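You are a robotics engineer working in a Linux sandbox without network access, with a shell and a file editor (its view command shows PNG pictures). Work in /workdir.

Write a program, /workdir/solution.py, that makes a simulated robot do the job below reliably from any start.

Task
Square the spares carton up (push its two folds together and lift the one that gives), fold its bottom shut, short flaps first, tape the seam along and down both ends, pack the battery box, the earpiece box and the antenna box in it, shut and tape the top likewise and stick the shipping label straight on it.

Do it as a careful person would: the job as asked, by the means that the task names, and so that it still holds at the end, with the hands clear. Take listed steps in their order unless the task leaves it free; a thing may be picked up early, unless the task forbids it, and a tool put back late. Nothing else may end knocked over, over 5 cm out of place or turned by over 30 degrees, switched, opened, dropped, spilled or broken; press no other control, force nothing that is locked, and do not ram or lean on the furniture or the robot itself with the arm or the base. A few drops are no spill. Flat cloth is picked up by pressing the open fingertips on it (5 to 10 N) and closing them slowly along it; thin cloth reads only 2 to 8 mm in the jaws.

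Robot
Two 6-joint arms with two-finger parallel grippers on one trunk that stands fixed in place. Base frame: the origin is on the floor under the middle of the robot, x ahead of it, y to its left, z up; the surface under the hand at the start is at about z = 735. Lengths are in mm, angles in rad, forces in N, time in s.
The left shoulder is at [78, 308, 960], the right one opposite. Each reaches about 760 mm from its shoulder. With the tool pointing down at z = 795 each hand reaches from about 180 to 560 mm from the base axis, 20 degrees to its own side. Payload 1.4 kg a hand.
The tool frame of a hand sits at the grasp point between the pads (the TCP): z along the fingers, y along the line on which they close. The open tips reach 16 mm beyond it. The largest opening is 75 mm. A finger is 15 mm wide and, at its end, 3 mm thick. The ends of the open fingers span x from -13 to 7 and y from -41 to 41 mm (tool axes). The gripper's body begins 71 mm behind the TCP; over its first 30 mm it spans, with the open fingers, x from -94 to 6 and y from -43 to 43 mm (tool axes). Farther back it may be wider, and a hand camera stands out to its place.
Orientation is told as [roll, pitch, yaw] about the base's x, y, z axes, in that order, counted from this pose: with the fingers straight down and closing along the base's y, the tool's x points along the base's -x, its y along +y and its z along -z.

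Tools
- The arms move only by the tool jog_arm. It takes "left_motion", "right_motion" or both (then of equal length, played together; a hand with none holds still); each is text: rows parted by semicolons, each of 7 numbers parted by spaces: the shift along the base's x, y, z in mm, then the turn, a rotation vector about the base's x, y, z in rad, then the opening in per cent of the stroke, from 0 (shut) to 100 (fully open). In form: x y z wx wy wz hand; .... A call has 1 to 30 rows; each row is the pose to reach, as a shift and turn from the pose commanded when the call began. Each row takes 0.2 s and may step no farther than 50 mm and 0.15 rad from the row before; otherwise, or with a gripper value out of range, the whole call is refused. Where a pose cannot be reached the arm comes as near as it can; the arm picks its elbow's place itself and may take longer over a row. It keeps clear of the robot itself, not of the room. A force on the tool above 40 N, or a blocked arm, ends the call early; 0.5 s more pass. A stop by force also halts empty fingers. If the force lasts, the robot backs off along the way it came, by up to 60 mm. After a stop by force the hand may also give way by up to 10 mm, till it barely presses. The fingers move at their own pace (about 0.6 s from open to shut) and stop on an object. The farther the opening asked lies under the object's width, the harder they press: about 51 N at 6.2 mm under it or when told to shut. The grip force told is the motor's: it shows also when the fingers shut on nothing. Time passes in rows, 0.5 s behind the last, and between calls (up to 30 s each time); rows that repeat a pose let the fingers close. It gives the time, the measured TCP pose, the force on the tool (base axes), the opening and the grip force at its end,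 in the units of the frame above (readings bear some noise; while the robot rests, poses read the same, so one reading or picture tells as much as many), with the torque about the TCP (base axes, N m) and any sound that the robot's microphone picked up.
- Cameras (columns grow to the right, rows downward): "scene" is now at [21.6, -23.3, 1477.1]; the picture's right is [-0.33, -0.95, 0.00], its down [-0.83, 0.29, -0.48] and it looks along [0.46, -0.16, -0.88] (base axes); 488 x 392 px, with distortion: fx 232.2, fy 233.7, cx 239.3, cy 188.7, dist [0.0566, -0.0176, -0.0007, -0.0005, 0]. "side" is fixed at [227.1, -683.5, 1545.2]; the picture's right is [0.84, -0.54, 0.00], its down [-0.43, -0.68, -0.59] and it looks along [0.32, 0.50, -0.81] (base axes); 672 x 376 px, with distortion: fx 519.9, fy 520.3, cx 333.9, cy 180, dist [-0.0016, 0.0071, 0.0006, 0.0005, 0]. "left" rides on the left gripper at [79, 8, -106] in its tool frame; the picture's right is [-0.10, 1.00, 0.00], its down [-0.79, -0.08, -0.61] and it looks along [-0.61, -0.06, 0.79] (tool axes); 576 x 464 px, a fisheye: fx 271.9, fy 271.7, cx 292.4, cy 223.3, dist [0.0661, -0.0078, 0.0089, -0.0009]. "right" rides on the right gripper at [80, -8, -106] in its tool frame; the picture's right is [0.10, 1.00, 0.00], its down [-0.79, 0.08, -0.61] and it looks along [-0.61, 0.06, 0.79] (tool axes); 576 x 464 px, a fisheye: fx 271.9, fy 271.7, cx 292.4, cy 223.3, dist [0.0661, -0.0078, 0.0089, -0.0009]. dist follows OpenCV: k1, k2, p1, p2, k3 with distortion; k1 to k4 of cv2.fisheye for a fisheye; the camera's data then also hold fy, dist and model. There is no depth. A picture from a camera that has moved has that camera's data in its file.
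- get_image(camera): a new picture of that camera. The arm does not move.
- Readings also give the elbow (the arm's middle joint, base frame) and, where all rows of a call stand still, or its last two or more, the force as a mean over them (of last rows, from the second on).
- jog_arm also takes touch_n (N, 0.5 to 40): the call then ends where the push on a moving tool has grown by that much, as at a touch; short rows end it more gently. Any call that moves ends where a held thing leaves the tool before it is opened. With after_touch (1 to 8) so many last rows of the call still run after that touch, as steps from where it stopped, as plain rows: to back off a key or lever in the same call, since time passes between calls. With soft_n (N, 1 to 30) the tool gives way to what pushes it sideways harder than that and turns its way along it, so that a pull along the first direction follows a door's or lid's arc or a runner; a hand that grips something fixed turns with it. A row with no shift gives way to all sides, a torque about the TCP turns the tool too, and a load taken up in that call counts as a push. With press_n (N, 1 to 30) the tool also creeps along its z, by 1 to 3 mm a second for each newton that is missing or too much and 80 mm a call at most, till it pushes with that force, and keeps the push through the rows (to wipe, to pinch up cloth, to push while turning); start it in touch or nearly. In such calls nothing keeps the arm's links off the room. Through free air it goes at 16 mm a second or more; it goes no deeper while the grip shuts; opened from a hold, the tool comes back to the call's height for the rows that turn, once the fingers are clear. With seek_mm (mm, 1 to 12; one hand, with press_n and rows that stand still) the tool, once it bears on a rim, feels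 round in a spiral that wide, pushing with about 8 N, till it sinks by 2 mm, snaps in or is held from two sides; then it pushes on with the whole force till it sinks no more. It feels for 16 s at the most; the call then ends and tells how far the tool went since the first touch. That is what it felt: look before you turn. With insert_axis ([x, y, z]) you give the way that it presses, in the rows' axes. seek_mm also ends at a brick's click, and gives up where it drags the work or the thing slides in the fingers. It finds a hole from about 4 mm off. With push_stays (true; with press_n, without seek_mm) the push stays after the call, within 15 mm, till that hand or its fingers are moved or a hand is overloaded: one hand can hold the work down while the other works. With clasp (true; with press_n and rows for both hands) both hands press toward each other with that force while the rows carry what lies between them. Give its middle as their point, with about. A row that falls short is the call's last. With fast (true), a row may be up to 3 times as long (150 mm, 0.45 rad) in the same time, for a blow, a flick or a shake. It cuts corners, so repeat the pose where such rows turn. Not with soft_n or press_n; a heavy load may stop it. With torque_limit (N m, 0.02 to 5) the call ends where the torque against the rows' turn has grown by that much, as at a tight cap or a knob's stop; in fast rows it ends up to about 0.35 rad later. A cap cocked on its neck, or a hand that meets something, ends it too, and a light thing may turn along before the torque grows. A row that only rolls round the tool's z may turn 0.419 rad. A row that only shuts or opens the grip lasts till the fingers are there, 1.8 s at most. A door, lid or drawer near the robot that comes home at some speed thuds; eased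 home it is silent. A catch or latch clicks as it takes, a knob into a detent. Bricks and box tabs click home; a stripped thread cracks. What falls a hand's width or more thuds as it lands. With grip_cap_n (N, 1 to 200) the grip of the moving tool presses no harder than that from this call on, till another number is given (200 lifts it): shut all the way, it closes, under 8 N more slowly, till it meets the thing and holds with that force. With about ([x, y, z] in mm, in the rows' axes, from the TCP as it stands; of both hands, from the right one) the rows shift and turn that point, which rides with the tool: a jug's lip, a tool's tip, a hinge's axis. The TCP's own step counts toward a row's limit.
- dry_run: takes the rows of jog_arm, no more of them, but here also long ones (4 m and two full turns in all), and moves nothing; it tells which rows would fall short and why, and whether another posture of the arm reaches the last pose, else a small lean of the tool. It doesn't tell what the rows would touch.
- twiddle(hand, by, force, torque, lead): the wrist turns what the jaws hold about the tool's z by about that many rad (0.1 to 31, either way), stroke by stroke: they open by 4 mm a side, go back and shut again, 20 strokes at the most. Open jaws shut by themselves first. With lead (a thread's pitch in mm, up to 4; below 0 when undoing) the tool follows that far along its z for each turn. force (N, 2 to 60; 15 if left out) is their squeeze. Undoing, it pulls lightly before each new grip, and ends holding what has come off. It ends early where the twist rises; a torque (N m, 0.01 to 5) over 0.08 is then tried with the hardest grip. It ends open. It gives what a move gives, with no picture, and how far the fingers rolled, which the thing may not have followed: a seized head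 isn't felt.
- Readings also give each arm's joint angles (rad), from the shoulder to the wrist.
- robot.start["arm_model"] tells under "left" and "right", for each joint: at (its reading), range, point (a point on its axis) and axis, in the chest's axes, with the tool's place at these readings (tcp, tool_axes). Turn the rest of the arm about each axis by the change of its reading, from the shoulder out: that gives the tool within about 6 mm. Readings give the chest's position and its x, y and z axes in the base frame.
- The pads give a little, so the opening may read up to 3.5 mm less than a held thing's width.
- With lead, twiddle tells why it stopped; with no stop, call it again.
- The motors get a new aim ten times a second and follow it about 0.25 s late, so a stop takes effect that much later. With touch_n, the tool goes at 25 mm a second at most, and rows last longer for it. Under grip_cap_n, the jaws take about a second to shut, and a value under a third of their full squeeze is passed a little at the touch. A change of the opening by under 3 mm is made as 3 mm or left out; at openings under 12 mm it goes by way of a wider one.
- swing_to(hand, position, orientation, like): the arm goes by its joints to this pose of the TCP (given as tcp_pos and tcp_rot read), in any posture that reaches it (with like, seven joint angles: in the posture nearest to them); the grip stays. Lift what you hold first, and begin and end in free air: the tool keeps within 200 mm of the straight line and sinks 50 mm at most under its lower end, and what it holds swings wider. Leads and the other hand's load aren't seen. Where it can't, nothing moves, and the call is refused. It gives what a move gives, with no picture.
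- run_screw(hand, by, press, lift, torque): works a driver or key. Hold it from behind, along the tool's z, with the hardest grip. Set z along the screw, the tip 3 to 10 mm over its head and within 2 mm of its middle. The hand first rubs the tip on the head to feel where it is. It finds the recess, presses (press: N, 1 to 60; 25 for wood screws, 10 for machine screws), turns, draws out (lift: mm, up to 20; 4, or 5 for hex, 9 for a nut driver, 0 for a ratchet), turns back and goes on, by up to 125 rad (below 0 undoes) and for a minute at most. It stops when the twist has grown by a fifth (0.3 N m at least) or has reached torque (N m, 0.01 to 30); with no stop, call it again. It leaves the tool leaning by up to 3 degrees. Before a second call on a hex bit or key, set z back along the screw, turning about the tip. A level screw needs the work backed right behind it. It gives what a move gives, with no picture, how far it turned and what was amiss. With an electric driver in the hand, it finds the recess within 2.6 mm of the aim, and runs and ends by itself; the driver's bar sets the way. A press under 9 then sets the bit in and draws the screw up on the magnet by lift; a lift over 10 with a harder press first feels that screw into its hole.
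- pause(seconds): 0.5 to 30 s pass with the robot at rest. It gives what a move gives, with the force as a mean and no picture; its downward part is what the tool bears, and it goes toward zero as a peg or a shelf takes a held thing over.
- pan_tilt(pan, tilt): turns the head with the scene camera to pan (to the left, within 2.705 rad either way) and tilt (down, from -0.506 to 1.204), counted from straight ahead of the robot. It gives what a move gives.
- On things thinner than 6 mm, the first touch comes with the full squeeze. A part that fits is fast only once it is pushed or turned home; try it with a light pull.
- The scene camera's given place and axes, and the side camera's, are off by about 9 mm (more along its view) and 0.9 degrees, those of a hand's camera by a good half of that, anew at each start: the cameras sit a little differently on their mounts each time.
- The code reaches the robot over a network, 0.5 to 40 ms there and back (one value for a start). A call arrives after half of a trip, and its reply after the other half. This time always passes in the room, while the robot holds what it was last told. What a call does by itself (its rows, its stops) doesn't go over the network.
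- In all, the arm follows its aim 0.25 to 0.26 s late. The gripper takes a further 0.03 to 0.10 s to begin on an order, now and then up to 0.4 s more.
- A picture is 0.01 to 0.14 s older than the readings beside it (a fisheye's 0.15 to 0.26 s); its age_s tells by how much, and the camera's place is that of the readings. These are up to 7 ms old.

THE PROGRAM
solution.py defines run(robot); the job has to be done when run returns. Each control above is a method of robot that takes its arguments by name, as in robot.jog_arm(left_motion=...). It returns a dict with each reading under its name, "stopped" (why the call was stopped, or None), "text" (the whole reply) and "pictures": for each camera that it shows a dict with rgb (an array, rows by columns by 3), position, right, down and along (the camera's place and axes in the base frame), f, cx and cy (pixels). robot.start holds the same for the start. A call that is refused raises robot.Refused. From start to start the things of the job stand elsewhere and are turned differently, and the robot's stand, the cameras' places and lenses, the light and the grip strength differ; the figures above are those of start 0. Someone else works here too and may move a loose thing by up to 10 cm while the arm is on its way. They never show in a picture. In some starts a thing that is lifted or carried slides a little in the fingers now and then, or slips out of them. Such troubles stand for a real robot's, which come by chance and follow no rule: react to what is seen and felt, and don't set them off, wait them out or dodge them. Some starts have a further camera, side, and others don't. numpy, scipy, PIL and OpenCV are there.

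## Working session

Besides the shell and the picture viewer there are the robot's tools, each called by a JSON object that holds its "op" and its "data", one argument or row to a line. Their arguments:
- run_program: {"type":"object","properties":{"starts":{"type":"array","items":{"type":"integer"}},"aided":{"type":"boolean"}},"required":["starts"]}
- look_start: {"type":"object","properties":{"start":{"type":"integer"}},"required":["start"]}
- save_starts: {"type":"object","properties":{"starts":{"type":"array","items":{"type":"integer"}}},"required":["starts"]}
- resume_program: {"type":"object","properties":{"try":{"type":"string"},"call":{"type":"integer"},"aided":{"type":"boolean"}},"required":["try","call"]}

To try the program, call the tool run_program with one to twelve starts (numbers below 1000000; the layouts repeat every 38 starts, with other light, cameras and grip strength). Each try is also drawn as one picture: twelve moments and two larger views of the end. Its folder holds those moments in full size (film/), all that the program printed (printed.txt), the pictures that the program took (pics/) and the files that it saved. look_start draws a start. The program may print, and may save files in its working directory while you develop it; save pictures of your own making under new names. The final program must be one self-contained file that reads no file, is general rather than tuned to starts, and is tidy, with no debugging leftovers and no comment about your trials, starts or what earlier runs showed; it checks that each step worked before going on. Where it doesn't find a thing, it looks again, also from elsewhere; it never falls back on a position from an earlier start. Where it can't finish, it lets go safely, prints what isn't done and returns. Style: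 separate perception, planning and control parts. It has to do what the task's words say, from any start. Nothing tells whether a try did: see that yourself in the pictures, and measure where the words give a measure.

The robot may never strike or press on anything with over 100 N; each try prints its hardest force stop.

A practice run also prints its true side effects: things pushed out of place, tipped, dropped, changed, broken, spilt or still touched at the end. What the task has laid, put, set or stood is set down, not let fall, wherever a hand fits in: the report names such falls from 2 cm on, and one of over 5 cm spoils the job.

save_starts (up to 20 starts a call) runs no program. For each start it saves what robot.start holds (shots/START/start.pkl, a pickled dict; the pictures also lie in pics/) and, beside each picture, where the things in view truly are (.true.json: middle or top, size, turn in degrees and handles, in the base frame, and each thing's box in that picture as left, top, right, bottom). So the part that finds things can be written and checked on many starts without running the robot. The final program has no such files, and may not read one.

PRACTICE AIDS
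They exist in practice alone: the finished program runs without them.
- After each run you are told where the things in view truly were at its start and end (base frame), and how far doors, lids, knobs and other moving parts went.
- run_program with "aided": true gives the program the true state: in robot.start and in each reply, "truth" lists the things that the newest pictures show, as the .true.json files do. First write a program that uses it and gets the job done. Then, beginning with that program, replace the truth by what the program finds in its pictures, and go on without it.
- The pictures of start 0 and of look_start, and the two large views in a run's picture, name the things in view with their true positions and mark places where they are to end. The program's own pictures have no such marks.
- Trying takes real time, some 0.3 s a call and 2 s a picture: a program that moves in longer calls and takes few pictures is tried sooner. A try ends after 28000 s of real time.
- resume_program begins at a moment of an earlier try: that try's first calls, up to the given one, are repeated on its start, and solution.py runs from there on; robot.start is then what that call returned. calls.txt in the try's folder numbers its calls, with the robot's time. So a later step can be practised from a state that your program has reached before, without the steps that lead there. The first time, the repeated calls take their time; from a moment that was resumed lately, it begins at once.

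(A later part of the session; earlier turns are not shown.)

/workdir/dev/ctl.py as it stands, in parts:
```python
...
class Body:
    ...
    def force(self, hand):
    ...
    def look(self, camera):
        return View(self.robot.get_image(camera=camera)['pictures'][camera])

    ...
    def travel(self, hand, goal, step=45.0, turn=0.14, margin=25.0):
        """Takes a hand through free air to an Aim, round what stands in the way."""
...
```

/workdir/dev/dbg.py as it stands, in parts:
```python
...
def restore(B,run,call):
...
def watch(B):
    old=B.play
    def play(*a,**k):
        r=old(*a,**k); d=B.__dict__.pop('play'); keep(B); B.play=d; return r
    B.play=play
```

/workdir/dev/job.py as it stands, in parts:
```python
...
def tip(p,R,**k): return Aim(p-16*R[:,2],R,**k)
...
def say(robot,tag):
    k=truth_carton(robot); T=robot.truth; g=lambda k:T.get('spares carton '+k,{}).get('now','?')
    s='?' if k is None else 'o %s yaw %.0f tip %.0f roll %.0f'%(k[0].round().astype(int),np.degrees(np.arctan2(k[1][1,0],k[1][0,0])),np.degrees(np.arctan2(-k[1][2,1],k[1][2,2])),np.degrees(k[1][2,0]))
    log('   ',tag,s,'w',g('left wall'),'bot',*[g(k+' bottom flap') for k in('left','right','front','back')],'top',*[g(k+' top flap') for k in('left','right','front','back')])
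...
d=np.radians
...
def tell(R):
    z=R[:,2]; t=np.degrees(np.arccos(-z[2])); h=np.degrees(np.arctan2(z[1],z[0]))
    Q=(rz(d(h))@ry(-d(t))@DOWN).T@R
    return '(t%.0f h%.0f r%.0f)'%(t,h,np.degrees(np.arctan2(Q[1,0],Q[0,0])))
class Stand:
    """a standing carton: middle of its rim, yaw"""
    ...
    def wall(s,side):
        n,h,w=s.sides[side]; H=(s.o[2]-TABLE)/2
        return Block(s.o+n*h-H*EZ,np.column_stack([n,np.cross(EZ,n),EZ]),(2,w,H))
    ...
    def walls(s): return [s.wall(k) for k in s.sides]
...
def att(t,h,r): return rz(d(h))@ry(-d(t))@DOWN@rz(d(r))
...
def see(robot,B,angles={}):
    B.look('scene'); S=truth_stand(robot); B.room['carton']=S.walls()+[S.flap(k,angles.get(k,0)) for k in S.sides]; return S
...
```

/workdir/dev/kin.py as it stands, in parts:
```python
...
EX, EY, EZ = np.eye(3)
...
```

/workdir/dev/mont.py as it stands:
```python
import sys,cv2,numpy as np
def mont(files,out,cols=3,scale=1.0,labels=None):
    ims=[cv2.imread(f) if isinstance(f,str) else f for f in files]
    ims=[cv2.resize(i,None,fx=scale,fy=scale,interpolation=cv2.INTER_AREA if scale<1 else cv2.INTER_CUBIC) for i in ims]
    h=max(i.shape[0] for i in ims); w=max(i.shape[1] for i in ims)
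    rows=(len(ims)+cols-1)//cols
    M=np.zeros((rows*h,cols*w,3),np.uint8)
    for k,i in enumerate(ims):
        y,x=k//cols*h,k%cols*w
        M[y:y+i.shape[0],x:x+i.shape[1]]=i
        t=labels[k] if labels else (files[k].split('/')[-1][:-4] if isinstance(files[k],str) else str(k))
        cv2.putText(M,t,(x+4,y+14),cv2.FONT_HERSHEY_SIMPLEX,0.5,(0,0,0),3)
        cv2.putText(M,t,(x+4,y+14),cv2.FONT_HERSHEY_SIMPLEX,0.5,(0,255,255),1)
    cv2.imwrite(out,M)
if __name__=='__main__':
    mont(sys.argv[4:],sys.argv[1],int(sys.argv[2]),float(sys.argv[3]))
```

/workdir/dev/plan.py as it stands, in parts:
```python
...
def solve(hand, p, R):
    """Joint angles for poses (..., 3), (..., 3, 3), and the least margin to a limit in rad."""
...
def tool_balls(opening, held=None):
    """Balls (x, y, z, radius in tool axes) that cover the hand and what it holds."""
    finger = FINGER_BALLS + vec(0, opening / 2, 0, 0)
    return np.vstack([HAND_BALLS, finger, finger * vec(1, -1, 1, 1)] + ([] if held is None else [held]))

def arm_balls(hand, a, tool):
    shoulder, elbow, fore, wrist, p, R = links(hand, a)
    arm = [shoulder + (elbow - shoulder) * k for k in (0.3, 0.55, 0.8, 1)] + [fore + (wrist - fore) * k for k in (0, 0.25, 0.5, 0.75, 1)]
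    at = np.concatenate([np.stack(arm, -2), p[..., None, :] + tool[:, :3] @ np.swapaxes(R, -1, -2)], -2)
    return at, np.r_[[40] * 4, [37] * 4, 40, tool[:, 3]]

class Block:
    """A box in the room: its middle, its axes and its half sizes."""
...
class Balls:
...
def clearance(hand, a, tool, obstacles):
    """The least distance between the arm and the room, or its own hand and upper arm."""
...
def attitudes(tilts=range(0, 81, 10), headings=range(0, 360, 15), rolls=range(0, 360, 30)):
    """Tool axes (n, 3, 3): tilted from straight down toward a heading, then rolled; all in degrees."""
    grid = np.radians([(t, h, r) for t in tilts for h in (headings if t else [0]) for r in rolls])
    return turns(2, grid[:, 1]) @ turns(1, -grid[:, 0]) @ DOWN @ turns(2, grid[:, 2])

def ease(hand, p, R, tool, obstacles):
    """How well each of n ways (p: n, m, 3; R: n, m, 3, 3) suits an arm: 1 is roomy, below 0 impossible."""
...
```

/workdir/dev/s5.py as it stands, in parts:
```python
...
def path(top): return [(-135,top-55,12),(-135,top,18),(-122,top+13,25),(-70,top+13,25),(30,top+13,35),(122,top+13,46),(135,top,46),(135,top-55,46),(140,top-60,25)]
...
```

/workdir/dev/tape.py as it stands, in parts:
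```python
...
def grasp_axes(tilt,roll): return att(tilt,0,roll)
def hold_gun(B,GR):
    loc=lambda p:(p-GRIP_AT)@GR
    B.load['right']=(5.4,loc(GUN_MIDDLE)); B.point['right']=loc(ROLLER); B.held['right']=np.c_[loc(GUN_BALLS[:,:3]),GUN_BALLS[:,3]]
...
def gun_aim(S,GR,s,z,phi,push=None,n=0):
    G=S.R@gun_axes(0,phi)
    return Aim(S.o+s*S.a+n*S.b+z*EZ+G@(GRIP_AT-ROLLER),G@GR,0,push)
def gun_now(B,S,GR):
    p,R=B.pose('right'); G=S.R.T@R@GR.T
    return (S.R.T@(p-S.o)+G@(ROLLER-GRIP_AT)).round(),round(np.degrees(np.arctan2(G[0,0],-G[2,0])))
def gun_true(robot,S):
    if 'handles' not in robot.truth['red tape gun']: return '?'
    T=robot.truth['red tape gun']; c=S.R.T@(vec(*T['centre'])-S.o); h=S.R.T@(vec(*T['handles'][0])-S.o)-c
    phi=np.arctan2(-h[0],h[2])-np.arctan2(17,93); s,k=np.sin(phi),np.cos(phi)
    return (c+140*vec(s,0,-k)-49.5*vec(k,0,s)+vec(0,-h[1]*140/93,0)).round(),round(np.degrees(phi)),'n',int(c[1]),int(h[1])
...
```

```bash
cd /workdir
ls runs | tail -3; ls runs/046*/ runs/046*/pics | head -60; tail -45 runs/046*/log.txt | cut -c1-220; cat dev/show.sh dev/crop.py dev/fake.py
```

```text
044_start14
045_start14
046_start14
runs/046_start14/:
calls.txt
film
film.png
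hist.pkl
keep.pkl
log.txt
pics
printed.txt
solution.py

runs/046_start14/pics:
230_scene.json
230_scene.png
232_right.json
232_right.png
233_scene.json
233_scene.png
242_scene.json
242_scene.png
243_right.json
243_right.png
249_scene.json
249_scene.png
253_scene.json
253_scene.png
255_scene.json
255_scene.png
257_scene.json
257_scene.png
259_scene.json
259_scene.png
260_side.json
260_side.png
262_scene.json
262_scene.png
264_scene.json
264_scene.png
266_scene.json
266_scene.png
268_scene.json
268_scene.png
269_side.json
269_side.png
#198 pic right
[ 442.5 -493.4  764. ] {'name': 'red tape gun', 'centre': [442.0, -483.0, 764.0], 'size': [307.0, 125.0, 58.0], 'yaw': 44.0, 'tilt': 0, 'foot_top_z': [735.0, 793.0], 'handles': [[387.0, -561.0, 764.0]]}
#199 t308   R [ 414 -541  829] F[-3  3  1] w45.1  
#200 t310   R [ 415 -542  763] F[-4  4  2] w45.1  
#201 t312   R [ 416 -543  762] F[-1  2  0] w21.9  
#202 t313   R [ 420 -541  794] F[ 1 -1 -7] w21.9  
#203 t314   R [ 418 -538  925] F[ 1 -2 -6] w21.9  
#204 pic scene
{'name': 'red tape gun', 'centre': [443.0, -479.0, 925.0], 'size': [307.0, 125.0, 58.0], 'yaw': 44.0, 'tilt': 1, 'foot_top_z': [894.0, 957.0], 'handles': [[387.0, -556.0, 924.0]]}
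#205 t322   R [ 606 -277 1082] F[-3  0 -5] w21.9  
#206 t323   R [ 620 -210 1082] F[-8  0 -7] w21.9  
#207 t324   R [ 605 -198 1078] F[ 7  0 -2] w21.9  
#208 pic scene
    (160, -48, 14) (array([167.,   8., -37.]), 16) (array([170.,  -2., -50.]), 15, 'n', 2, 3) [-0.1 -0.5 -0.8]
     o [ 492 -104  871] yaw -43 tip 90 roll -0 w 90.2 bot 90.0 90.0 90.3 90.3 top 1.2 -0.0 -0.6 1.2
#209 t325   R [ 580 -175 1070] F[ 9 -4 -2] w21.9  
#210 pic scene
    (139, -48, 14) (array([118.,   5., -47.]), 11) (array([129.,  -0., -57.]), 12, 'n', 2, 2) [-5.  -0.7 -0.8]
     o [489 -99 871] yaw -42 tip 90 roll 0 w 90.2 bot 90.0 90.0 90.3 90.3 top 1.2 -0.0 -0.4 1.2
#211 t326   R [ 580 -174 1089] F[ 6 -3 -5] w21.9  {'heard': 'rip'}
#212 pic scene
    (139, -25, 14) (array([118.,   5., -27.]), 11) (array([129.,  -1., -38.]), 12, 'n', 3, 2) [-5.5 -1.4  0.3]
     o [489 -98 871] yaw -42 tip 90 roll -0 w 90.2 bot 90.0 90.0 90.3 90.3 top 1.2 -0.0 -0.4 1.2
#213 t328   R [ 571 -163 1114] F[10 -4 -3] w21.9  {'heard': 'rip'}
#214 pic scene
    (139, 0, 18) (array([118.,   8.,  -1.]), 15) (array([131.,   1., -12.]), 17, 'n', 4, 2) [-5.4 -1.2  0. ]
     o [489 -98 872] yaw -42 tip 90 roll 0 w 90.2 bot 90.0 90.0 90.3 90.3 top 1.2 -0.0 -0.4 1.2
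#215 pic side
#216 t329   R [ 555 -152 1113] F[ 6 -3 -2] w21.9  
#217 pic scene
    (135, 16, 24) (array([119.,  -0.,   0.]), 21) (array([130.,  -7.,  -9.]), 23, 'n', 1, 5) [-4.7 -1.6 -0.6]
     o [489 -99 871] yaw -42 tip 90 roll -0 w 90.2 bot 90.0 90.0 90.3 90.3 top 1.2 -0.0 -0.1 1.2
#218 t331   R [ 536 -145 1098] F[10 -2  0] w21.9  
#219 pic scene
    (123, 22, 30) (array([121., -20.,  -8.]), 28) (array([132., -27., -18.]), 29, 'n', -10, 11) [-3.8 -1.  -1.8]
     o [ 488 -100  871] yaw -42 tip 90 roll 0 w 90.2 bot 90.0 90.0 90.3 90.3 top 1.2 -0.0 0.5 1.2
#220 t332   R [ 514 -133 1089] F[ 4 -6 -4] w21.9  
#221 pic scene
    (90, 20, 33) (array([115., -35.,  -9.]), 34) (array([130., -46., -15.]), 36, 'n', -21, 16) [-6.1 -1.  -2.7]
     o [ 482 -102  871] yaw -44 tip 90 roll -0 w 90.2 bot 90.0 90.0 90.3 90.3 top 1.2 -0.0 1.2 1.2
#222 t334   R [ 480 -108 1085] F[ 8 -4  0] w21.9  
#223 pic scene
    (50, 20, 35) (array([ 81., -48.,  -8.]), 37) (array([ 98., -58., -14.]), 40, 'n', -28, 19) [-5.7  0.9 -4.3]
     o [456 -84 871] yaw -48 tip 90 roll 0 w 90.2 bot 90.0 90.0 90.3 90.3 top 1.2 -0.0 0.9 1.2
#224 pic side
#!/bin/bash
# show.sh [npics cols scale] : log of the last try + montage of its last pictures
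d=$(ls -d runs/* | sort | tail -1)
grep -v " pic " $d/log.txt | sed "s/array(//g" | cut -c1-${W:-170} | sed 's/ top [-0-9?].*//; s/v \[[^]]*\]//' | paste -sd' ' | sed 's/ #/\n#/g; s/  */ /g' | tail -${N:-50}
[ -n "$1" ] && python3 dev/mont.py v/a.png $2 $3 $(ls $d/pics/*${C}.png | tail -$1)
import sys,cv2,glob
sys.path.insert(0,'/workdir/dev')
from mont import mont
# crop.py out cols scale x0,y0,x1,y1 files...
b=[int(x) for x in sys.argv[4].split(',')]
fs=sys.argv[5:]
mont([cv2.imread(f)[b[1]:b[3],b[0]:b[2]] for f in fs],sys.argv[1],int(sys.argv[2]),float(sys.argv[3]),[f.split('/')[-1][:-4] for f in fs])
"""offline dry test: python3 dev/fake.py START | python3 dev/fake.py TRYDIR CALL(in its hist)"""
import sys,os,pickle,runpy,copy
sys.path.insert(0,'/workdir/dev')
from kin import *
class Fake:
    fake=1
    class Refused(Exception): pass
    def __init__(s,start):
        s.start=start; s.st={k:v for k,v in start.items() if k not in('pictures','arm_model')}; s.st['stopped']=None
    def jog_arm(s,**kw):
        s.st=dict(s.st)
        for h in('left','right'):
            if h+'_motion' not in kw: continue
            rows=np.array([[float(x) for x in r.split()] for r in kw[h+'_motion'].split(';')])
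            prev=np.zeros(7)
            for r in rows:
                assert np.linalg.norm(r[:3]-prev[:3])<=50.01 and (Rot.from_rotvec(r[3:6])*Rot.from_rotvec(prev[3:6]).inv()).magnitude()<=0.1501,'step'
                prev=r
            p=np.array(s.st[h+'_tcp_pos'])+r[:3]; R=Rot.from_rotvec(r[3:6]).as_matrix()@from_rpy(s.st[h+'_tcp_rot'])
            s.st[h+'_tcp_pos']=list(p); s.st[h+'_tcp_rot']=list(to_rpy(R)); s.st[h+'_width']=r[6]*.749
            s.st[h+'_joint angles']=readings_of(h,ik(h,p,R)[0])
        s.st['t']+=0.2*len(rows)+0.5
        return s.st
    def get_image(s,camera): return {'pictures':{camera:s.start['pictures'][camera]}}
    def pause(s,**kw): return s.st
    def pan_tilt(s,**kw): return s.st
if __name__=='__main__':
    if len(sys.argv)==2: 
        import json,glob
        st=pickle.load(open(f'/workdir/shots/{sys.argv[1]}/start.pkl','rb'))
        st['truth']=[t for f in glob.glob(f'/workdir/shots/{sys.argv[1]}/pics/*.true.json') for t in json.load(open(f))['things']]
    else:
        from vu import hist
        import glob
        d=glob.glob('/workdir/runs/'+sys.argv[1]+'*')[0]
        st=pickle.load(open('/workdir/shots/%d/start.pkl'%(int(d.split('start')[1])%38),'rb'))
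        for n,name,kw,r in hist(d):
            if n<=int(sys.argv[2]): st.update(r)
    st.setdefault('truth',[]).insert(0,{'name':'red tape gun','centre':[464,-516,764],'yaw':10,'tilt':0})
    os.makedirs('/tmp/fk',exist_ok=True); os.chdir('/tmp/fk')
    for f in('log.txt','hist.pkl'):
        if os.path.exists(f): os.remove(f)
    os.environ['FAKE']='1'
    runpy.run_path('/workdir/solution.py')['run'](Fake(st)); print('fake ok')
```

```bash
cd /workdir; cat > solution.py <<'E'
import sys
sys.path.insert(0,'/workdir/dev')
from tape import *
def run(robot):
    robot=Spy(robot); B=Body(robot); restore(B,'046',213); watch(B)
    A={'s+':90,'s-':90,'l+':85,'l-':85}; S=see(robot,B,A); GR=grasp_axes(18,180)
    def at(*w,**k):
        B.go(right=gun_aim(S,GR,*w,**k),step=8,turn=0.05); B.look('scene')
        log('   ',w,gun_now(B,S,GR),gun_true(robot,S),S.R.T@B.force('right')); say(robot,'')
    P=lambda s,z:s*S.a+z*EZ
    at(125,12,18,push=P(-6,0.5)); at(122,22,22,push=P(-5,0.5));at(115,28,24,push=P(-4,0)); B.look('side')
    at(105,26,28,push=P(-2.5,-4)); at(90,24,32,push=P(-2,-7));  at(50,24,35,push=P(-2,-7)); B.look('side')
E
sed -n 1,12p runs/046*/calls.txt; sed -n '255,262p' runs/046*/calls.txt | cut -c1-120
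```

```text
1 1.4 s jog_arm
2 3.8 s jog_arm
3 5.1 s jog_arm
4 6.1 s jog_arm
5 7.4 s jog_arm
6 7.5 s get_image
7 7.5 s get_image
8 7.6 s get_image
9 10.3 s jog_arm
10 11.1 s jog_arm
11 11.8 s jog_arm
12 12.8 s jog_arm
```

```bash
cd /workdir; tail -22 runs/046*/calls.txt | cut -c1-120; head -5 runs/046*/log.txt | cut -c1-200; cat runs/046*/printed.txt | head
```

```text
203 314.4 s jog_arm
204 314.5 s get_image
205 321.9 s jog_arm
206 322.8 s jog_arm
207 324.0 s jog_arm
208 324.0 s get_image
209 325.2 s jog_arm
210 325.2 s get_image
211 326.4 s jog_arm
212 326.4 s get_image
213 327.9 s jog_arm
214 327.9 s get_image
215 327.9 s get_image
216 329.3 s jog_arm
217 329.3 s get_image
218 330.7 s jog_arm
219 330.7 s get_image
220 332.5 s jog_arm
221 332.5 s get_image
222 334.3 s jog_arm
223 334.3 s get_image
224 334.4 s get_image
restore err 0.10000000000002274
#185 pic scene
#186 t290   L [424 -43 926] F[ 2  0 18] w74.8  
#187 pic right
#188 pic scene
```

{"op": "resume_program", "data": {
  "try": "046",
  "call": 213,
  "aided": true
}}

```text
refused: try: one of 035_start14, 036_start14, 037_start14, 038_start14, 039_start14, 040_start14, 041_start14, 042_start14, 043_start14, 044_start14, 045_start14, 046_start14
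```

{"op": "resume_program", "data": {
  "try": "046_start14",
  "call": 213,
  "aided": true
}}

```text
start 14: the program ran to its end; ended at 336 s after 15 calls; force stops 0; side effects: ship carton back bottom is still touched; ship carton front bottom is still touched; ship gun is still touched; picture: runs/047_start14/film.png
truly, at the start (base frame, mm): spares carton middle [450.0, -95.0, 737.0], turned -90.0 degrees; battery box middle [361.0, 78.0, 749.0], turned -26.0 degrees; spares carton inside top [405.0, -95.0, 823.0], turned -90.0 degrees; earpiece box middle [301.0, 179.0, 751.0], turned 46.0 degrees; antenna box middle [401.0, 253.0, 748.0], turned -83.0 degrees; shipping label middle [600.0, 150.0, 810.0], turned -90.0 degrees; spares carton front bottom flap middle [356.0, -95.0, 737.0], turned to 0.0 degrees (shut 90.0, open 0.0); spares carton left bottom flap middle [360.0, -60.0, 744.0], turned to 0.0 degrees (shut 90.0, open 0.0); spares carton back bottom flap middle [356.0, -265.0, 747.0], turned to 0.0 degrees (shut 90.0, open 0.0); spares carton left wall middle [450.0, -60.0, 744.0], turned to 2.0 degrees (shut 90.0, open 0.0); spares carton right bottom flap middle [360.0, -300.0, 740.0], turned to -0.0 degrees (shut 90.0, open 0.0); spares carton back wall middle [450.0, -265.0, 747.0], turned to 178.0 degrees (shut 90.0, open 0.0); spares carton right wall middle [450.0, -300.0, 740.0], turned to 2.0 degrees (shut 90.0, open 0.0); label feeder middle [626.0, 150.0, 772.0], turned -90.0 degrees; spares carton left top flap middle [540.0, -60.0, 744.0], turned to 0.0 degrees (shut 90.0, open 0.0); spares carton front top flap middle [544.0, -95.0, 737.0], turned to 0.0 degrees (shut 90.0, open 0.0)
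truly, at the end (base frame, mm): spares carton middle [431.0, -163.0, 871.0], turned -41.0 degrees; battery box middle [359.0, 92.0, 749.0], turned -17.0 degrees; spares carton inside top [488.0, -98.0, 916.0], turned -41.0 degrees; earpiece box middle [301.0, 179.0, 751.0], turned 46.0 degrees; antenna box middle [401.0, 253.0, 748.0], turned -83.0 degrees; shipping label middle [600.0, 150.0, 810.0], turned -90.0 degrees; spares carton left bottom flap middle [429.0, -46.0, 918.0], turned to 90.3 degrees (shut 90.0, open 0.0); red tape gun middle [498.0, -101.0, 1080.0], turned -45.0 degrees; spares carton left wall middle [396.0, -17.0, 871.0], turned to 90.4 degrees (shut 90.0, open 0.0); spares carton front bottom flap middle [460.0, -131.0, 922.0], turned to 90.3 degrees (shut 90.0, open 0.0); spares carton back bottom flap middle [516.0, -64.0, 922.0], turned to 90.3 degrees (shut 90.0, open 0.0); spares carton back wall middle [545.0, -32.0, 871.0], turned to 89.6 degrees (shut 90.0, open 0.0); spares carton right bottom flap middle [547.0, -150.0, 918.0], turned to 90.2 degrees (shut 90.0, open 0.0); spares carton left top flap middle [397.0, -18.0, 782.0], turned to 1.2 degrees (shut 90.0, open 0.0); spares carton front top flap middle [431.0, -163.0, 778.0], turned to 0.2 degrees (shut 90.0, open 0.0); spares carton right wall middle [580.0, -178.0, 871.0], turned to 90.4 degrees (shut 90.0, open 0.0)
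truly, parts that move: spares carton front bottom flap turns from 90 (shut) to 0 (open) degrees: 0 at the start, 0 to 90.3 on the way, 90.3 at the end; spares carton left bottom flap turns from 90 (shut) to 0 (open) degrees: 0 at the start, 0 to 90.3 on the way, 90.3 at the end; spares carton back bottom flap turns from 90 (shut) to 0 (open) degrees: 0 at the start, 0 to 90.3 on the way, 90.3 at the end; spares carton left wall turns from 90 (shut) to 0 (open) degrees: 2 at the start, 2 to 90.4 on the way, 90.4 at the end; spares carton right bottom flap turns from 90 (shut) to 0 (open) degrees: -0 at the start, -0 to 90.2 on the way, 90.2 at the end; spares carton back wall turns from 90 (shut) to 0 (open) degrees: 178 at the start, 89.6 to 178 on the way, 89.6 at the end; spares carton right wall turns from 90 (shut) to 0 (open) degrees: 2 at the start, 2 to 90.4 on the way, 90.4 at the end; spares carton left top flap turns from 90 (shut) to 0 (open) degrees: 0 at the start, 0 to 1.2 on the way, 1.2 at the end
```

```bash
cd /workdir; C=side dev/show.sh 2 2 1.3
```

```text
restore err 0.30000000000001137
#215 t329 R [ 548 -134 1144] F[ 2 0 -3] w21.9 {'heard': 'rip'} (125, 12, 18) ([84., 20., 27.]), 14) ([88., 20., 16.]), 15, 'n', 14, -3) [-2.4 -0.7 -2.5] o [488 -97 871] yaw -41 tip 90 roll 0 w 90.4 bot 90.3 90.2 90.3 90.3
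#217 t330 R [ 530 -118 1144] F[ 3 0 -2] w21.9 (122, 22, 22) ([64., 18., 28.]), 15) ([73., 16., 17.]), 16, 'n', 13, -1) [ 0. -0.5 -2.1] o [488 -97 871] yaw -41 tip 90 roll 0 w 90.4 bot 90.3 90.2 90.3 90.3
#219 t332 R [ 524 -115 1143] F[-3 0 -6] w21.9 (115, 28, 24) ([68., 15., 28.]), 18) ([77., 11., 17.]), 19, 'n', 9, 0) [ 0.1 -0.9 -1.4] o [488 -97 871] yaw -41 tip 90 roll 0 w 90.4 bot 90.3 90.2 90.3 90.3
#222 t333 R [ 512 -107 1138] F[4 0 3] w21.9 {'heard': 'rip'} (105, 26, 28) ([72., 12., 27.]), 24) ([81., 6., 16.]), 25, 'n', 6, 0) [ 0.5 -0.1 -5.6] o [488 -97 871] yaw -41 tip 90 roll 0 w 90.4 bot 90.3 90.2 90.3 90.3
#224 t334 R [ 495 -93 1130] F[2 0 4] w21.9 (90, 24, 32) ([68., 9., 24.]), 29) ([77., 5., 17.]), 31, 'n', 5, 0) [ 0.2 0.3 -8.2] o [488 -98 871] yaw -41 tip 90 roll -0 w 90.4 bot 90.3 90.2 90.3 90.3
#226 t336 R [ 462 -64 1124] F[3 0 2] w21.9 {'heard': 'rip'} (50, 24, 35) ([37., 7., 23.]), 33) ([49., 0., 16.]), 35, 'n', 3, 2) [-0.7 -0.1 -7.3] o [488 -98 871] yaw -41 tip 90 roll -0 w 90.4 bot 90.3 90.2 90.3 90.3
```

View /workdir/v/a.png

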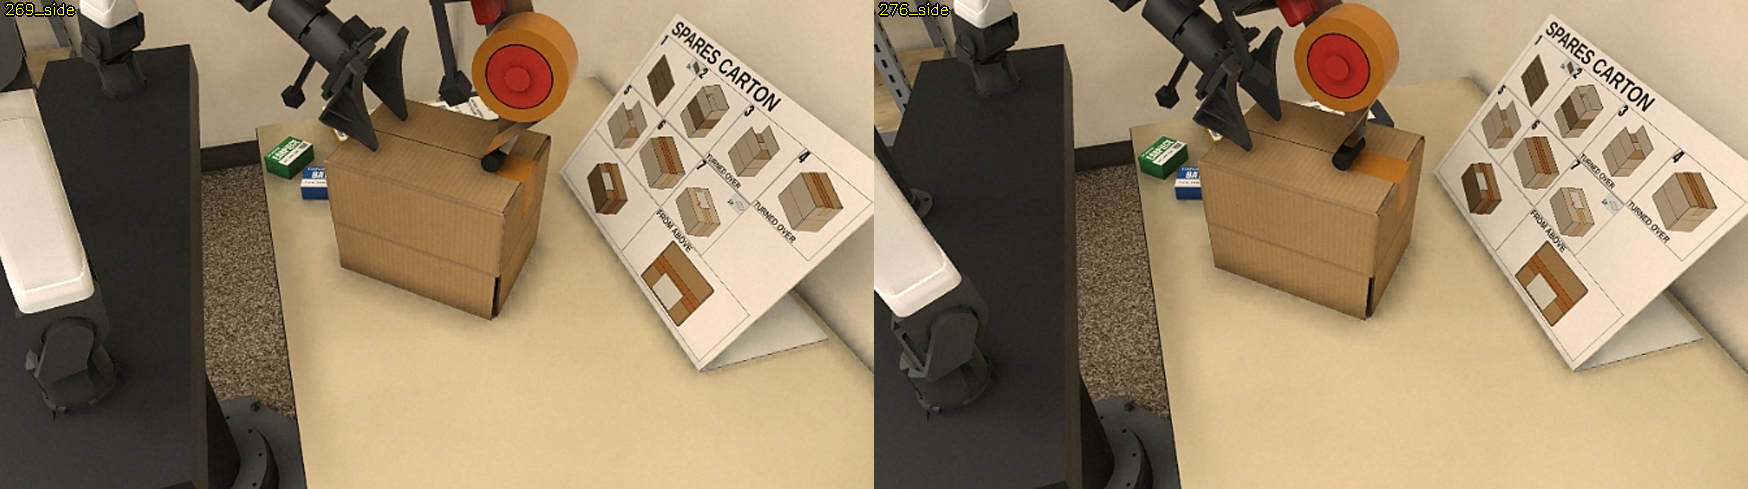

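```bash
cd /workdir; cat > dev/t1.py <<'E'
import sys; sys.path.insert(0,'/workdir/dev')
from tape import *
S=Stand(488,-98,920,d(-41)); GR=grasp_axes(18,180)
class Q: pass
B=Q(); B.load={};B.point={};B.held={}; hold_gun(B,GR)
for rim in(920,835):
  S=Stand(488,-98,rim,d(-41))
  path=[(-60,20,40),(-110,20,46),(-135,0,50),(-138,-50,50),(-138,-50,30)]
  A=[gun_aim(S,GR,*w) for w in path]
  a,m=solve('right',np.array([x.p for x in A]),np.array([x.R for x in A])); print(m.round(2), np.degrees(a).round())
  tb=tool_balls(22,B.held['right']); at,r=arm_balls('right',a,tb); print('plat',clearance('right',a,tb,[]))
  obs=[Balls(at.reshape(-1,3),np.tile(r,len(A))+15)]+S.walls()[:0]+[Block((700,0,700),np.eye(3),(500,1200,35))]
  res=[]
  for s in(20,40,60,80,100):
    for n in(55,72):
      R=attitudes(range(30,81,5),range(0,360,10),(-90,90,0))[:,None]
      T=np.array([S.o+s*S.a+n*S.b+12*EZ]); p=T[None]-16*R[...,2]
      sc=ease('left',p,R,tool_balls(0),obs+[Block(S.o-60*EZ,S.R,(124,89,50))]); i=sc.argmax(); print(rim,s,n,'%.2f'%sc[i],tell(R[i,0]))
E
python3 dev/t1.py
```

```text
[1.  1.  0.8 0.8 0.8] [[ 55. -11.  29.  -4.  17. -37.]
 [ 68.  -7.  30.  -8.  32. -40.]
 [ 75.  -1.  33. -16.  39. -42.]
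 [ 76.   4.  40. -28.  40. -42.]
 [ 61.  -8.  36. -12.  21. -25.]]
plat [114.5  55.2  24.6  22.3  87.8]
920 20 55 0.73 (t75 h-90 r-0)
920 20 72 0.77 (t75 h-80 r-0)
920 40 55 0.75 (t80 h-80 r-0)
920 40 72 0.77 (t75 h-80 r-0)
920 60 55 0.69 (t80 h-80 r-0)
920 60 72 0.76 (t80 h-70 r0)
920 80 55 0.59 (t80 h-80 r-0)
920 80 72 0.70 (t80 h-80 r-0)
920 100 55 0.44 (t80 h-80 r-0)
920 100 72 0.57 (t80 h-80 r-0)
[0.7 0.7 0.7 0.7 0.6] [[ 55.  -5.  45. -25.  17. -37.]
 [ 68.   0.  44. -29.  32. -40.]
 [ 75.   8.  44. -38.  39. -42.]
 [ 76.  18.  48. -51.  40. -42.]
 [ 61.   2.  49. -34.  21. -25.]]
plat [114.5  55.2  24.6  22.3  82.9]
835 20 55 0.73 (t75 h-90 r-0)
835 20 72 0.77 (t75 h-80 r-0)
835 40 55 0.75 (t80 h-80 r-0)
835 40 72 0.79 (t70 h-80 r-0)
835 60 55 0.77 (t75 h-80 r-0)
835 60 72 0.80 (t65 h-70 r0)
835 80 55 0.72 (t80 h-80 r-0)
835 80 72 0.77 (t75 h-70 r0)
835 100 55 0.55 (t80 h-80 r-0)
835 100 72 0.67 (t80 h-80 r-0)
```

```bash
cd /workdir; cat > solution.py <<'E'
import sys
sys.path.insert(0,'/workdir/dev')
from tape import *
def run(robot):
    robot=Spy(robot); B=Body(robot); restore(B,'047',226); watch(B)
    A={'s+':90,'s-':90,'l+':90,'l-':90}; S=see(robot,B,A); GR=grasp_axes(18,180)
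    def at(*w,**k):
        B.go(right=gun_aim(S,GR,*w,**k),step=8,turn=0.05); B.look('scene')
        log('   ',w,gun_now(B,S,GR),gun_true(robot,S),S.R.T@B.force('right')); say(robot,'')
    P=lambda s,z:s*S.a+z*EZ
    at(20,24,35,push=P(-1.5,-8))
    B.go(left=Aim(push=NONE)); B.go(left=Aim(B.aim['left'].p+40*EZ-30*S.a)); B.look('scene'); say(robot,'released')
    R=att(72,-82,0); T=S.o+45*S.a+62*S.b+10*EZ
    B.travel('left',tip(T+60*EZ+130*S.b,R,grip=0)); B.look('scene'); say(robot,'away')
    at(-30,24,38,push=P(-1.5,-8)); at(-85,24,42,push=P(-1.5,-8)); B.look('side')
    B.go(left=[tip(T+50*EZ,R),tip(T,R),tip(T,R,push=-18*EZ)],step=25); B.look('scene'); say(robot,'hold2'); log(B.force('left'))
    at(-110,24,45,push=P(-1,-7)); at(-125,22,47,push=P(-1,-5));B.look('side'); at(-135,12,48,push=P(0,-2)); at(-138,0,50,push=P(4,-1)); at(-138,-20,50,push=P(6,-1)); at(-138,-45,50,push=P(6,-1)); B.look('side')
E
python3 dev/fake.py 047 226 | tail -3
```

```text
Traceback (most recent call last):
  File "/workdir/dev/fake.py", line 44, in <module>
    runpy.run_path('/workdir/solution.py')['run'](Fake(st)); print('fake ok')
    ~~~~~~~~~~~~~~~~~~~~~~~~~~~~~~~~~~~~~~~~~~~~~^^^^^^^^^^
  File "/workdir/solution.py", line 14, in run
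    B.travel('left',tip(T+60*EZ+130*S.b,R,grip=0)); B.look('scene'); say(robot,'away')
    ~~~~~~~~^^^^^^^^^^^^^^^^^^^^^^^^^^^^^^^^^^^^^^
  File "/workdir/dev/ctl.py", line 122, in travel
    self.command(hand, goal)
    ~~~~~~~~~~~~^^^^^^^^^^^^
  File "/workdir/dev/ctl.py", line 55, in command
    raise RuntimeError('%s out of reach %s %s %.2f' % (hand, aim.p, np.degrees(a), margin))
RuntimeError: left out of reach [646.3  32.2 994.9] [-12.4  70.5 -76.2  48.7  63.   39.7] -0.28
```

{"op": "resume_program", "data": {
  "try": "047_start14",
  "call": 226,
  "aided": true
}}

```text
start 14: the program crashed; ended at 339 s after 4 calls; force stops 0; side effects: ship carton back bottom is still touched; ship carton front bottom is still touched; ship gun is still touched; picture: runs/048_start14/film.png
truly, at the start (base frame, mm): spares carton middle [450.0, -95.0, 737.0], turned -90.0 degrees; battery box middle [361.0, 78.0, 749.0], turned -26.0 degrees; spares carton inside top [405.0, -95.0, 823.0], turned -90.0 degrees; earpiece box middle [301.0, 179.0, 751.0], turned 46.0 degrees; antenna box middle [401.0, 253.0, 748.0], turned -83.0 degrees; shipping label middle [600.0, 150.0, 810.0], turned -90.0 degrees; spares carton front bottom flap middle [356.0, -95.0, 737.0], turned to 0.0 degrees (shut 90.0, open 0.0); spares carton left bottom flap middle [360.0, -60.0, 744.0], turned to 0.0 degrees (shut 90.0, open 0.0); spares carton back bottom flap middle [356.0, -265.0, 747.0], turned to 0.0 degrees (shut 90.0, open 0.0); spares carton left wall middle [450.0, -60.0, 744.0], turned to 2.0 degrees (shut 90.0, open 0.0); spares carton right bottom flap middle [360.0, -300.0, 740.0], turned to -0.0 degrees (shut 90.0, open 0.0); spares carton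 back wall middle [450.0, -265.0, 747.0], turned to 178.0 degrees (shut 90.0, open 0.0); spares carton right wall middle [450.0, -300.0, 740.0], turned to 2.0 degrees (shut 90.0, open 0.0); label feeder middle [626.0, 150.0, 772.0], turned -90.0 degrees; spares carton left top flap middle [540.0, -60.0, 744.0], turned to 0.0 degrees (shut 90.0, open 0.0); spares carton front top flap middle [544.0, -95.0, 737.0], turned to 0.0 degrees (shut 90.0, open 0.0)
truly, at the end (base frame, mm): spares carton middle [431.0, -163.0, 871.0], turned -41.0 degrees; battery box middle [359.0, 92.0, 749.0], turned -17.0 degrees; spares carton inside top [488.0, -98.0, 916.0], turned -41.0 degrees; earpiece box middle [301.0, 179.0, 751.0], turned 46.0 degrees; antenna box middle [401.0, 253.0, 748.0], turned -83.0 degrees; shipping label middle [600.0, 150.0, 810.0], turned -90.0 degrees; spares carton left bottom flap middle [429.0, -46.0, 918.0], turned to 90.3 degrees (shut 90.0, open 0.0); spares carton left wall middle [396.0, -17.0, 871.0], turned to 90.4 degrees (shut 90.0, open 0.0); red tape gun middle [477.0, -85.0, 1080.0], turned -46.0 degrees; spares carton front bottom flap middle [460.0, -131.0, 922.0], turned to 90.3 degrees (shut 90.0, open 0.0); spares carton back bottom flap middle [516.0, -64.0, 922.0], turned to 90.3 degrees (shut 90.0, open 0.0); spares carton back wall middle [545.0, -32.0, 871.0], turned to 89.6 degrees (shut 90.0, open 0.0); spares carton right bottom flap middle [547.0, -150.0, 918.0], turned to 90.2 degrees (shut 90.0, open 0.0); spares carton left top flap middle [397.0, -18.0, 782.0], turned to 1.2 degrees (shut 90.0, open 0.0); spares carton front top flap middle [431.0, -163.0, 778.0], turned to 0.2 degrees (shut 90.0, open 0.0); spares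 carton back top flap middle [544.0, -32.0, 778.0], turned to 0.7 degrees (shut 90.0, open 0.0)
truly, parts that move: spares carton front bottom flap turns from 90 (shut) to 0 (open) degrees: 0 at the start, 0 to 90.3 on the way, 90.3 at the end; spares carton left bottom flap turns from 90 (shut) to 0 (open) degrees: 0 at the start, 0 to 90.3 on the way, 90.3 at the end; spares carton back bottom flap turns from 90 (shut) to 0 (open) degrees: 0 at the start, 0 to 90.3 on the way, 90.3 at the end; spares carton left wall turns from 90 (shut) to 0 (open) degrees: 2 at the start, 2 to 90.4 on the way, 90.4 at the end; spares carton right bottom flap turns from 90 (shut) to 0 (open) degrees: -0 at the start, -0 to 90.2 on the way, 90.2 at the end; spares carton back wall turns from 90 (shut) to 0 (open) degrees: 178 at the start, 89.6 to 178 on the way, 89.6 at the end; spares carton right wall turns from 90 (shut) to 0 (open) degrees: 2 at the start, 2 to 2 on the way, 2 at the end; spares carton left top flap turns from 90 (shut) to 0 (open) degrees: 0 at the start, 0 to 1.2 on the way, 1.2 at the end
Traceback (most recent call last):
  File "solution.py", line 12, in run
    B.go(left=Aim(push=NONE)); B.go(left=Aim(B.aim['left'].p+40*EZ-30*S.a)); B.look('scene'); say(robot,'released')
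    ~~~~^^^^^^^^^^^^^^^^^^^^^
  File "/workdir/dev/ctl.py", line 106, in go
    return self.play(rows, **options)
           ~~~~~~~~~^^^^^^^^^^^^^^^^^
  File "/workdir/dev/dbg.py", line 57, in play
    r=old(*a,**k); d=B.__dict__.pop('play'); keep(B); B.play=d; return r
  File "/workdir/dev/ctl.py", line 87, in play
    if not self.state['stopped']: raise RuntimeError('out of reach')
                                  ^^^^^^^^^^^^^^^^^^^^^^^^^^^^^^^^^^
RuntimeError: out of reach
```

```bash
cd /workdir; W=140 C=side dev/show.sh 3 2 1.3
```

```text
restore err 0.10000000000013642
#228 t338 R [ 441 -47 1122] F[4 1 4] w21.9 {'heard': 'rip'} (20, 24, 35) ([13., 5., 23.]), 34) ([28., -4., 18.]), 37, 'n', 2, 4) [-1.1 -0.3 -7.8] o [488 -97 871] yaw -41 tip 90 roll 0 w 90.4 bot 90.3 90.2 90.3 90.3
#230 t339 L [429 -46 934] F[0 0 3] w74.8 {'left hand out of reach, approached as far as the arm can': 'row 5 (row 5: the arm would meet tls: cannot access 'runs/048_start14/pics/*side.png': No such file or directory
Traceback (most recent call last):
  File "/workdir/dev/mont.py", line 16, in <module>
    mont(sys.argv[4:],sys.argv[1],int(sys.argv[2]),float(sys.argv[3]))
    ~~~~^^^^^^^^^^^^^^^^^^^^^^^^^^^^^^^^^^^^^^^^^^^^^^^^^^^^^^^^^^^^^^
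  File "/workdir/dev/mont.py", line 5, in mont
    h=max(i.shape[0] for i in ims); w=max(i.shape[1] for i in ims)
ValueError: max() iterable argument is empty
```

View /workdir/v/a.png

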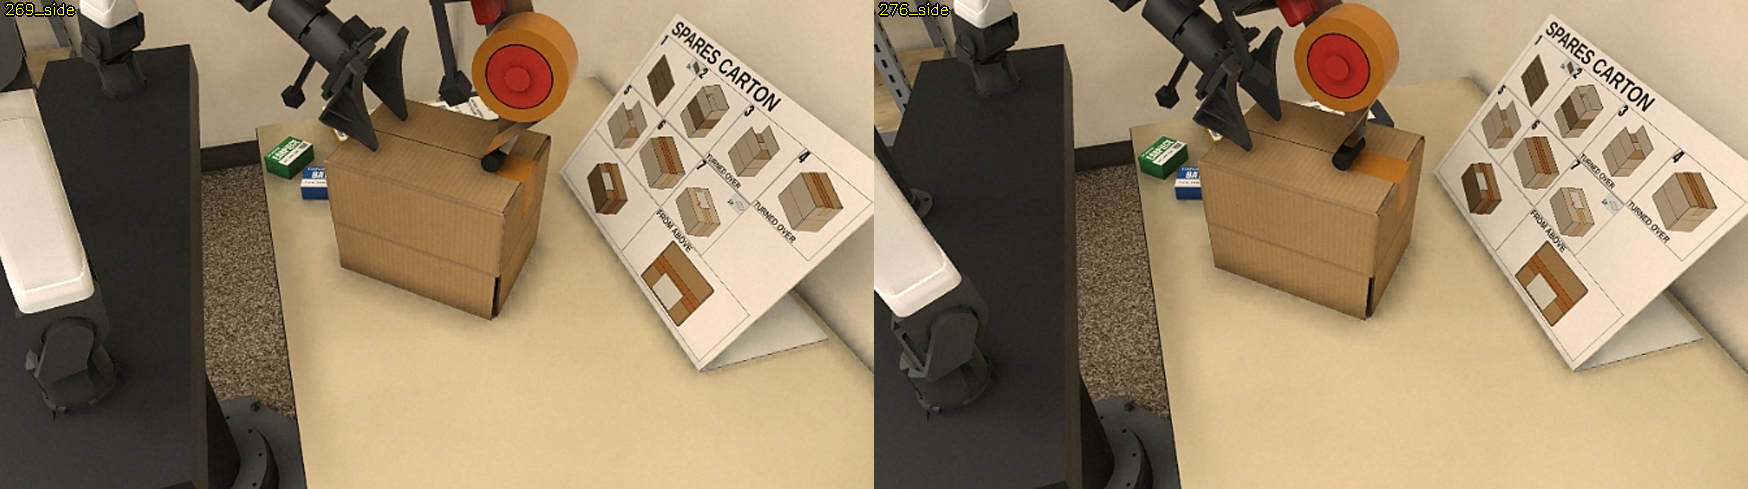

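```bash
cd /workdir; python3 - <<'E'
s=open('solution.py').read()
s=s.replace("""    at(20,24,35,push=P(-1.5,-8))
    B.go(left=Aim(push=NONE)); B.go(left=Aim(B.aim['left'].p+40*EZ-30*S.a)); B.look('scene'); say(robot,'released')
""","""    B.go(left=Aim(B.aim['left'].p-20*S.a,push=NONE)); B.go(left=Aim(B.aim['left'].p+25*EZ-60*S.a+30*S.b)); B.look('scene'); say(robot,'released')
""").replace("tip(T+60*EZ+130*S.b,R,grip=0)","tip(T+60*EZ+110*S.b-90*S.a,R,grip=0)")
open('solution.py','w').write(s)
E
python3 dev/fake.py 047 226 | tail -3
```

```text
fake ok
```

{"op": "resume_program", "data": {
  "try": "047_start14",
  "call": 226,
  "aided": true
}}

```text
start 14: the program ran to its end; ended at 357 s after 27 calls; force stops 0; side effects: ship carton back bottom is still touched; ship gun is still touched; picture: runs/049_start14/film.png
truly, at the start (base frame, mm): spares carton middle [450.0, -95.0, 737.0], turned -90.0 degrees; battery box middle [361.0, 78.0, 749.0], turned -26.0 degrees; spares carton inside top [405.0, -95.0, 823.0], turned -90.0 degrees; earpiece box middle [301.0, 179.0, 751.0], turned 46.0 degrees; antenna box middle [401.0, 253.0, 748.0], turned -83.0 degrees; shipping label middle [600.0, 150.0, 810.0], turned -90.0 degrees; spares carton front bottom flap middle [356.0, -95.0, 737.0], turned to 0.0 degrees (shut 90.0, open 0.0); spares carton left bottom flap middle [360.0, -60.0, 744.0], turned to 0.0 degrees (shut 90.0, open 0.0); spares carton back bottom flap middle [356.0, -265.0, 747.0], turned to 0.0 degrees (shut 90.0, open 0.0); spares carton left wall middle [450.0, -60.0, 744.0], turned to 2.0 degrees (shut 90.0, open 0.0); spares carton right bottom flap middle [360.0, -300.0, 740.0], turned to -0.0 degrees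 (shut 90.0, open 0.0); spares carton back wall middle [450.0, -265.0, 747.0], turned to 178.0 degrees (shut 90.0, open 0.0); spares carton right wall middle [450.0, -300.0, 740.0], turned to 2.0 degrees (shut 90.0, open 0.0); label feeder middle [626.0, 150.0, 772.0], turned -90.0 degrees; spares carton left top flap middle [540.0, -60.0, 744.0], turned to 0.0 degrees (shut 90.0, open 0.0); spares carton front top flap middle [544.0, -95.0, 737.0], turned to 0.0 degrees (shut 90.0, open 0.0)
truly, at the end (base frame, mm): spares carton middle [431.0, -164.0, 871.0], turned -41.0 degrees; battery box middle [359.0, 92.0, 749.0], turned -17.0 degrees; spares carton inside top [488.0, -98.0, 916.0], turned -41.0 degrees; earpiece box middle [301.0, 179.0, 751.0], turned 46.0 degrees; antenna box middle [401.0, 253.0, 748.0], turned -83.0 degrees; shipping label middle [600.0, 150.0, 810.0], turned -90.0 degrees; spares carton back bottom flap middle [516.0, -65.0, 922.0], turned to 90.3 degrees (shut 90.0, open 0.0); spares carton back wall middle [545.0, -32.0, 871.0], turned to 89.6 degrees (shut 90.0, open 0.0); red tape gun middle [353.0, 5.0, 1041.0], turned -49.0 degrees; spares carton right bottom flap middle [547.0, -150.0, 918.0], turned to 90.0 degrees (shut 90.0, open 0.0); spares carton front bottom flap middle [460.0, -131.0, 922.0], turned to 90.3 degrees (shut 90.0, open 0.0); spares carton left bottom flap middle [429.0, -46.0, 918.0], turned to 90.0 degrees (shut 90.0, open 0.0); spares carton right wall middle [580.0, -178.0, 871.0], turned to 90.4 degrees (shut 90.0, open 0.0); spares carton back top flap middle [544.0, -32.0, 778.0], turned to 0.6 degrees (shut 90.0, open 0.0); spares carton left wall middle [396.0, -17.0, 871.0], turned to 90.4 degrees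 (shut 90.0, open 0.0); spares carton right top flap middle [580.0, -178.0, 782.0], turned to -0.0 degrees (shut 90.0, open 0.0)
truly, parts that move: spares carton front bottom flap turns from 90 (shut) to 0 (open) degrees: 0 at the start, 0 to 90.3 on the way, 90.3 at the end; spares carton left bottom flap turns from 90 (shut) to 0 (open) degrees: 0 at the start, 0 to 90.3 on the way, 90 at the end; spares carton back bottom flap turns from 90 (shut) to 0 (open) degrees: 0 at the start, 0 to 90.3 on the way, 90.3 at the end; spares carton left wall turns from 90 (shut) to 0 (open) degrees: 2 at the start, 2 to 90.4 on the way, 90.4 at the end; spares carton right bottom flap turns from 90 (shut) to 0 (open) degrees: -0 at the start, -0 to 90.2 on the way, 90 at the end; spares carton back wall turns from 90 (shut) to 0 (open) degrees: 178 at the start, 89.6 to 178 on the way, 89.6 at the end; spares carton right wall turns from 90 (shut) to 0 (open) degrees: 2 at the start, 2 to 90.4 on the way, 90.4 at the end; spares carton left top flap turns from 90 (shut) to 0 (open) degrees: 0 at the start, 0 to 1.2 on the way, 1.2 at the end
```

```bash
cd /workdir; W=140 C=side dev/show.sh 3 2 1.3
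```

```text
restore err 0.10000000000013642
#228 t338 L [419 -35 941] F[ 1 0 -2] w74.8 
#229 t339 L [393 27 966] F[ 2 -3 -1] w74.8 released o [488 -97 871] yaw -41 tip 90 roll 0 w 90.4 bot 90.2 90.2 90.3 90.3
#231 t341 L [564 77 995] F[-7 0 -2] w0.0 away o [488 -98 871] yaw -41 tip 90 roll -0 w 90.4 bot 90.2 90.2 90.3 90.3
#233 t344 R [ 396 -8 1116] F[2 0 3] w21.9 {'heard': 'rip, rip'} (-30, 24, 38) ([-37., 6., 22.]), 37) ([-20., -4., 18.]), 40, 'n', 2, 3) [-1.4 -1. -7.1] o [488 -98 871] yaw -41 tip 90 roll -0 w 90.4 bot 90.1 90.1 90.3 90.3
#235 t346 R [ 344 36 1108] F[-1 -2 1] w21.9 {'heard': 'rip'} (-85, 24, 42) ([-95., 4., 19.]), 40) ([-76., -2., 18.]), 44, 'n', 2, 2) [-0.9 -0.6 -7.2] o [488 -98 871] yaw -41 tip 90 roll -0 w 90.4 bot 90.0 90.1 90.3 90.3
#238 t350 L [558 -64 926] F[ 2 -1 16] w0.0 hold2 o [488 -98 871] yaw -41 tip 90 roll 0 w 90.4 bot 90.0 90.0 90.3 90.3 [ -0.4 0.2 -16.8]
#240 t351 R [ 328 47 1103] F[ 2 -8 0] w21.9 {'heard': 'rip'} (-110, 24, 45) ([-109., -3., 18.]), 42) ([-88., -15., 18.]), 47, 'n', -3, 7) [-0.4 0.4 -6.5] o [488 -98 871] yaw -41 tip 90 roll 0 w 90.4 bot 90.0 90.0 90.3 90.3
#242 t352 R [ 321 47 1098] F[ 3 -7 -2] w21.9 {'the left forearm leant on something, up to 7 N': ''} (-125, 22, 47) ([-109., -15., 17.]), 44) ([-89., -31., 17.]), 48, 'n', -11, 12) [ 0.5 2.6 -5.5] o [488 -98 871] yaw -41 tip 90 roll 0 w 90.4 bot 90.0 90.0 90.3 90.3
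#245 t354 R [ 313 53 1092] F[ 1 -10 -5] w21.9 {'the left forearm leant on something, up to 11 N': ''} (-135, 12, 48) ([-110., -19., 17.]), 48) ([-91., -31., 17.]), 52, 'n', -12, 12) [ 1. 3.3 -3. ] o [488 -98 871] yaw -41 tip 90 roll 0 w 90.4 bot 90.0 90.0 90.3 90.3
#247 t355 R [ 305 60 1074] F[-1 -5 -3] w21.9 {'the left forearm leant on something, up to 7 N': ''} (-138, 0, 50) ([-102., -21., 16.]), 55) ([-87., -24., 17.]), 59, 'n', -9, 9) [ 0.8 0.5 -1.7] o [488 -98 871] yaw -41 tip 90 roll 0 w 90.4 bot 90.0 90.0 90.3 90.3
#249 t356 R [ 312 51 1063] F[0 4 0] w21.9 (-138, -20, 50) ([-83., -29., 15.]), 59) ([-70., -30., 18.]), 63, 'n', -12, 11) [ 0.9 0.1 -3.4] o [488 -98 871] yaw -41 tip 90 roll 0 w 90.4 bot 90.0 90.0 90.3 90.3
#251 t357 R [ 314 50 1055] F[-1 0 3] w21.9 (-138, -45, 50) ([-76., -27., 12.]), 61) ([-62., -30., 18.]), 65, 'n', -12, 12) [ 0.8 -0.1 -6.5] o [488 -98 871] yaw -41 tip 90 roll 0 w 90.4 bot 90.0 90.0 90.3 90.3
```

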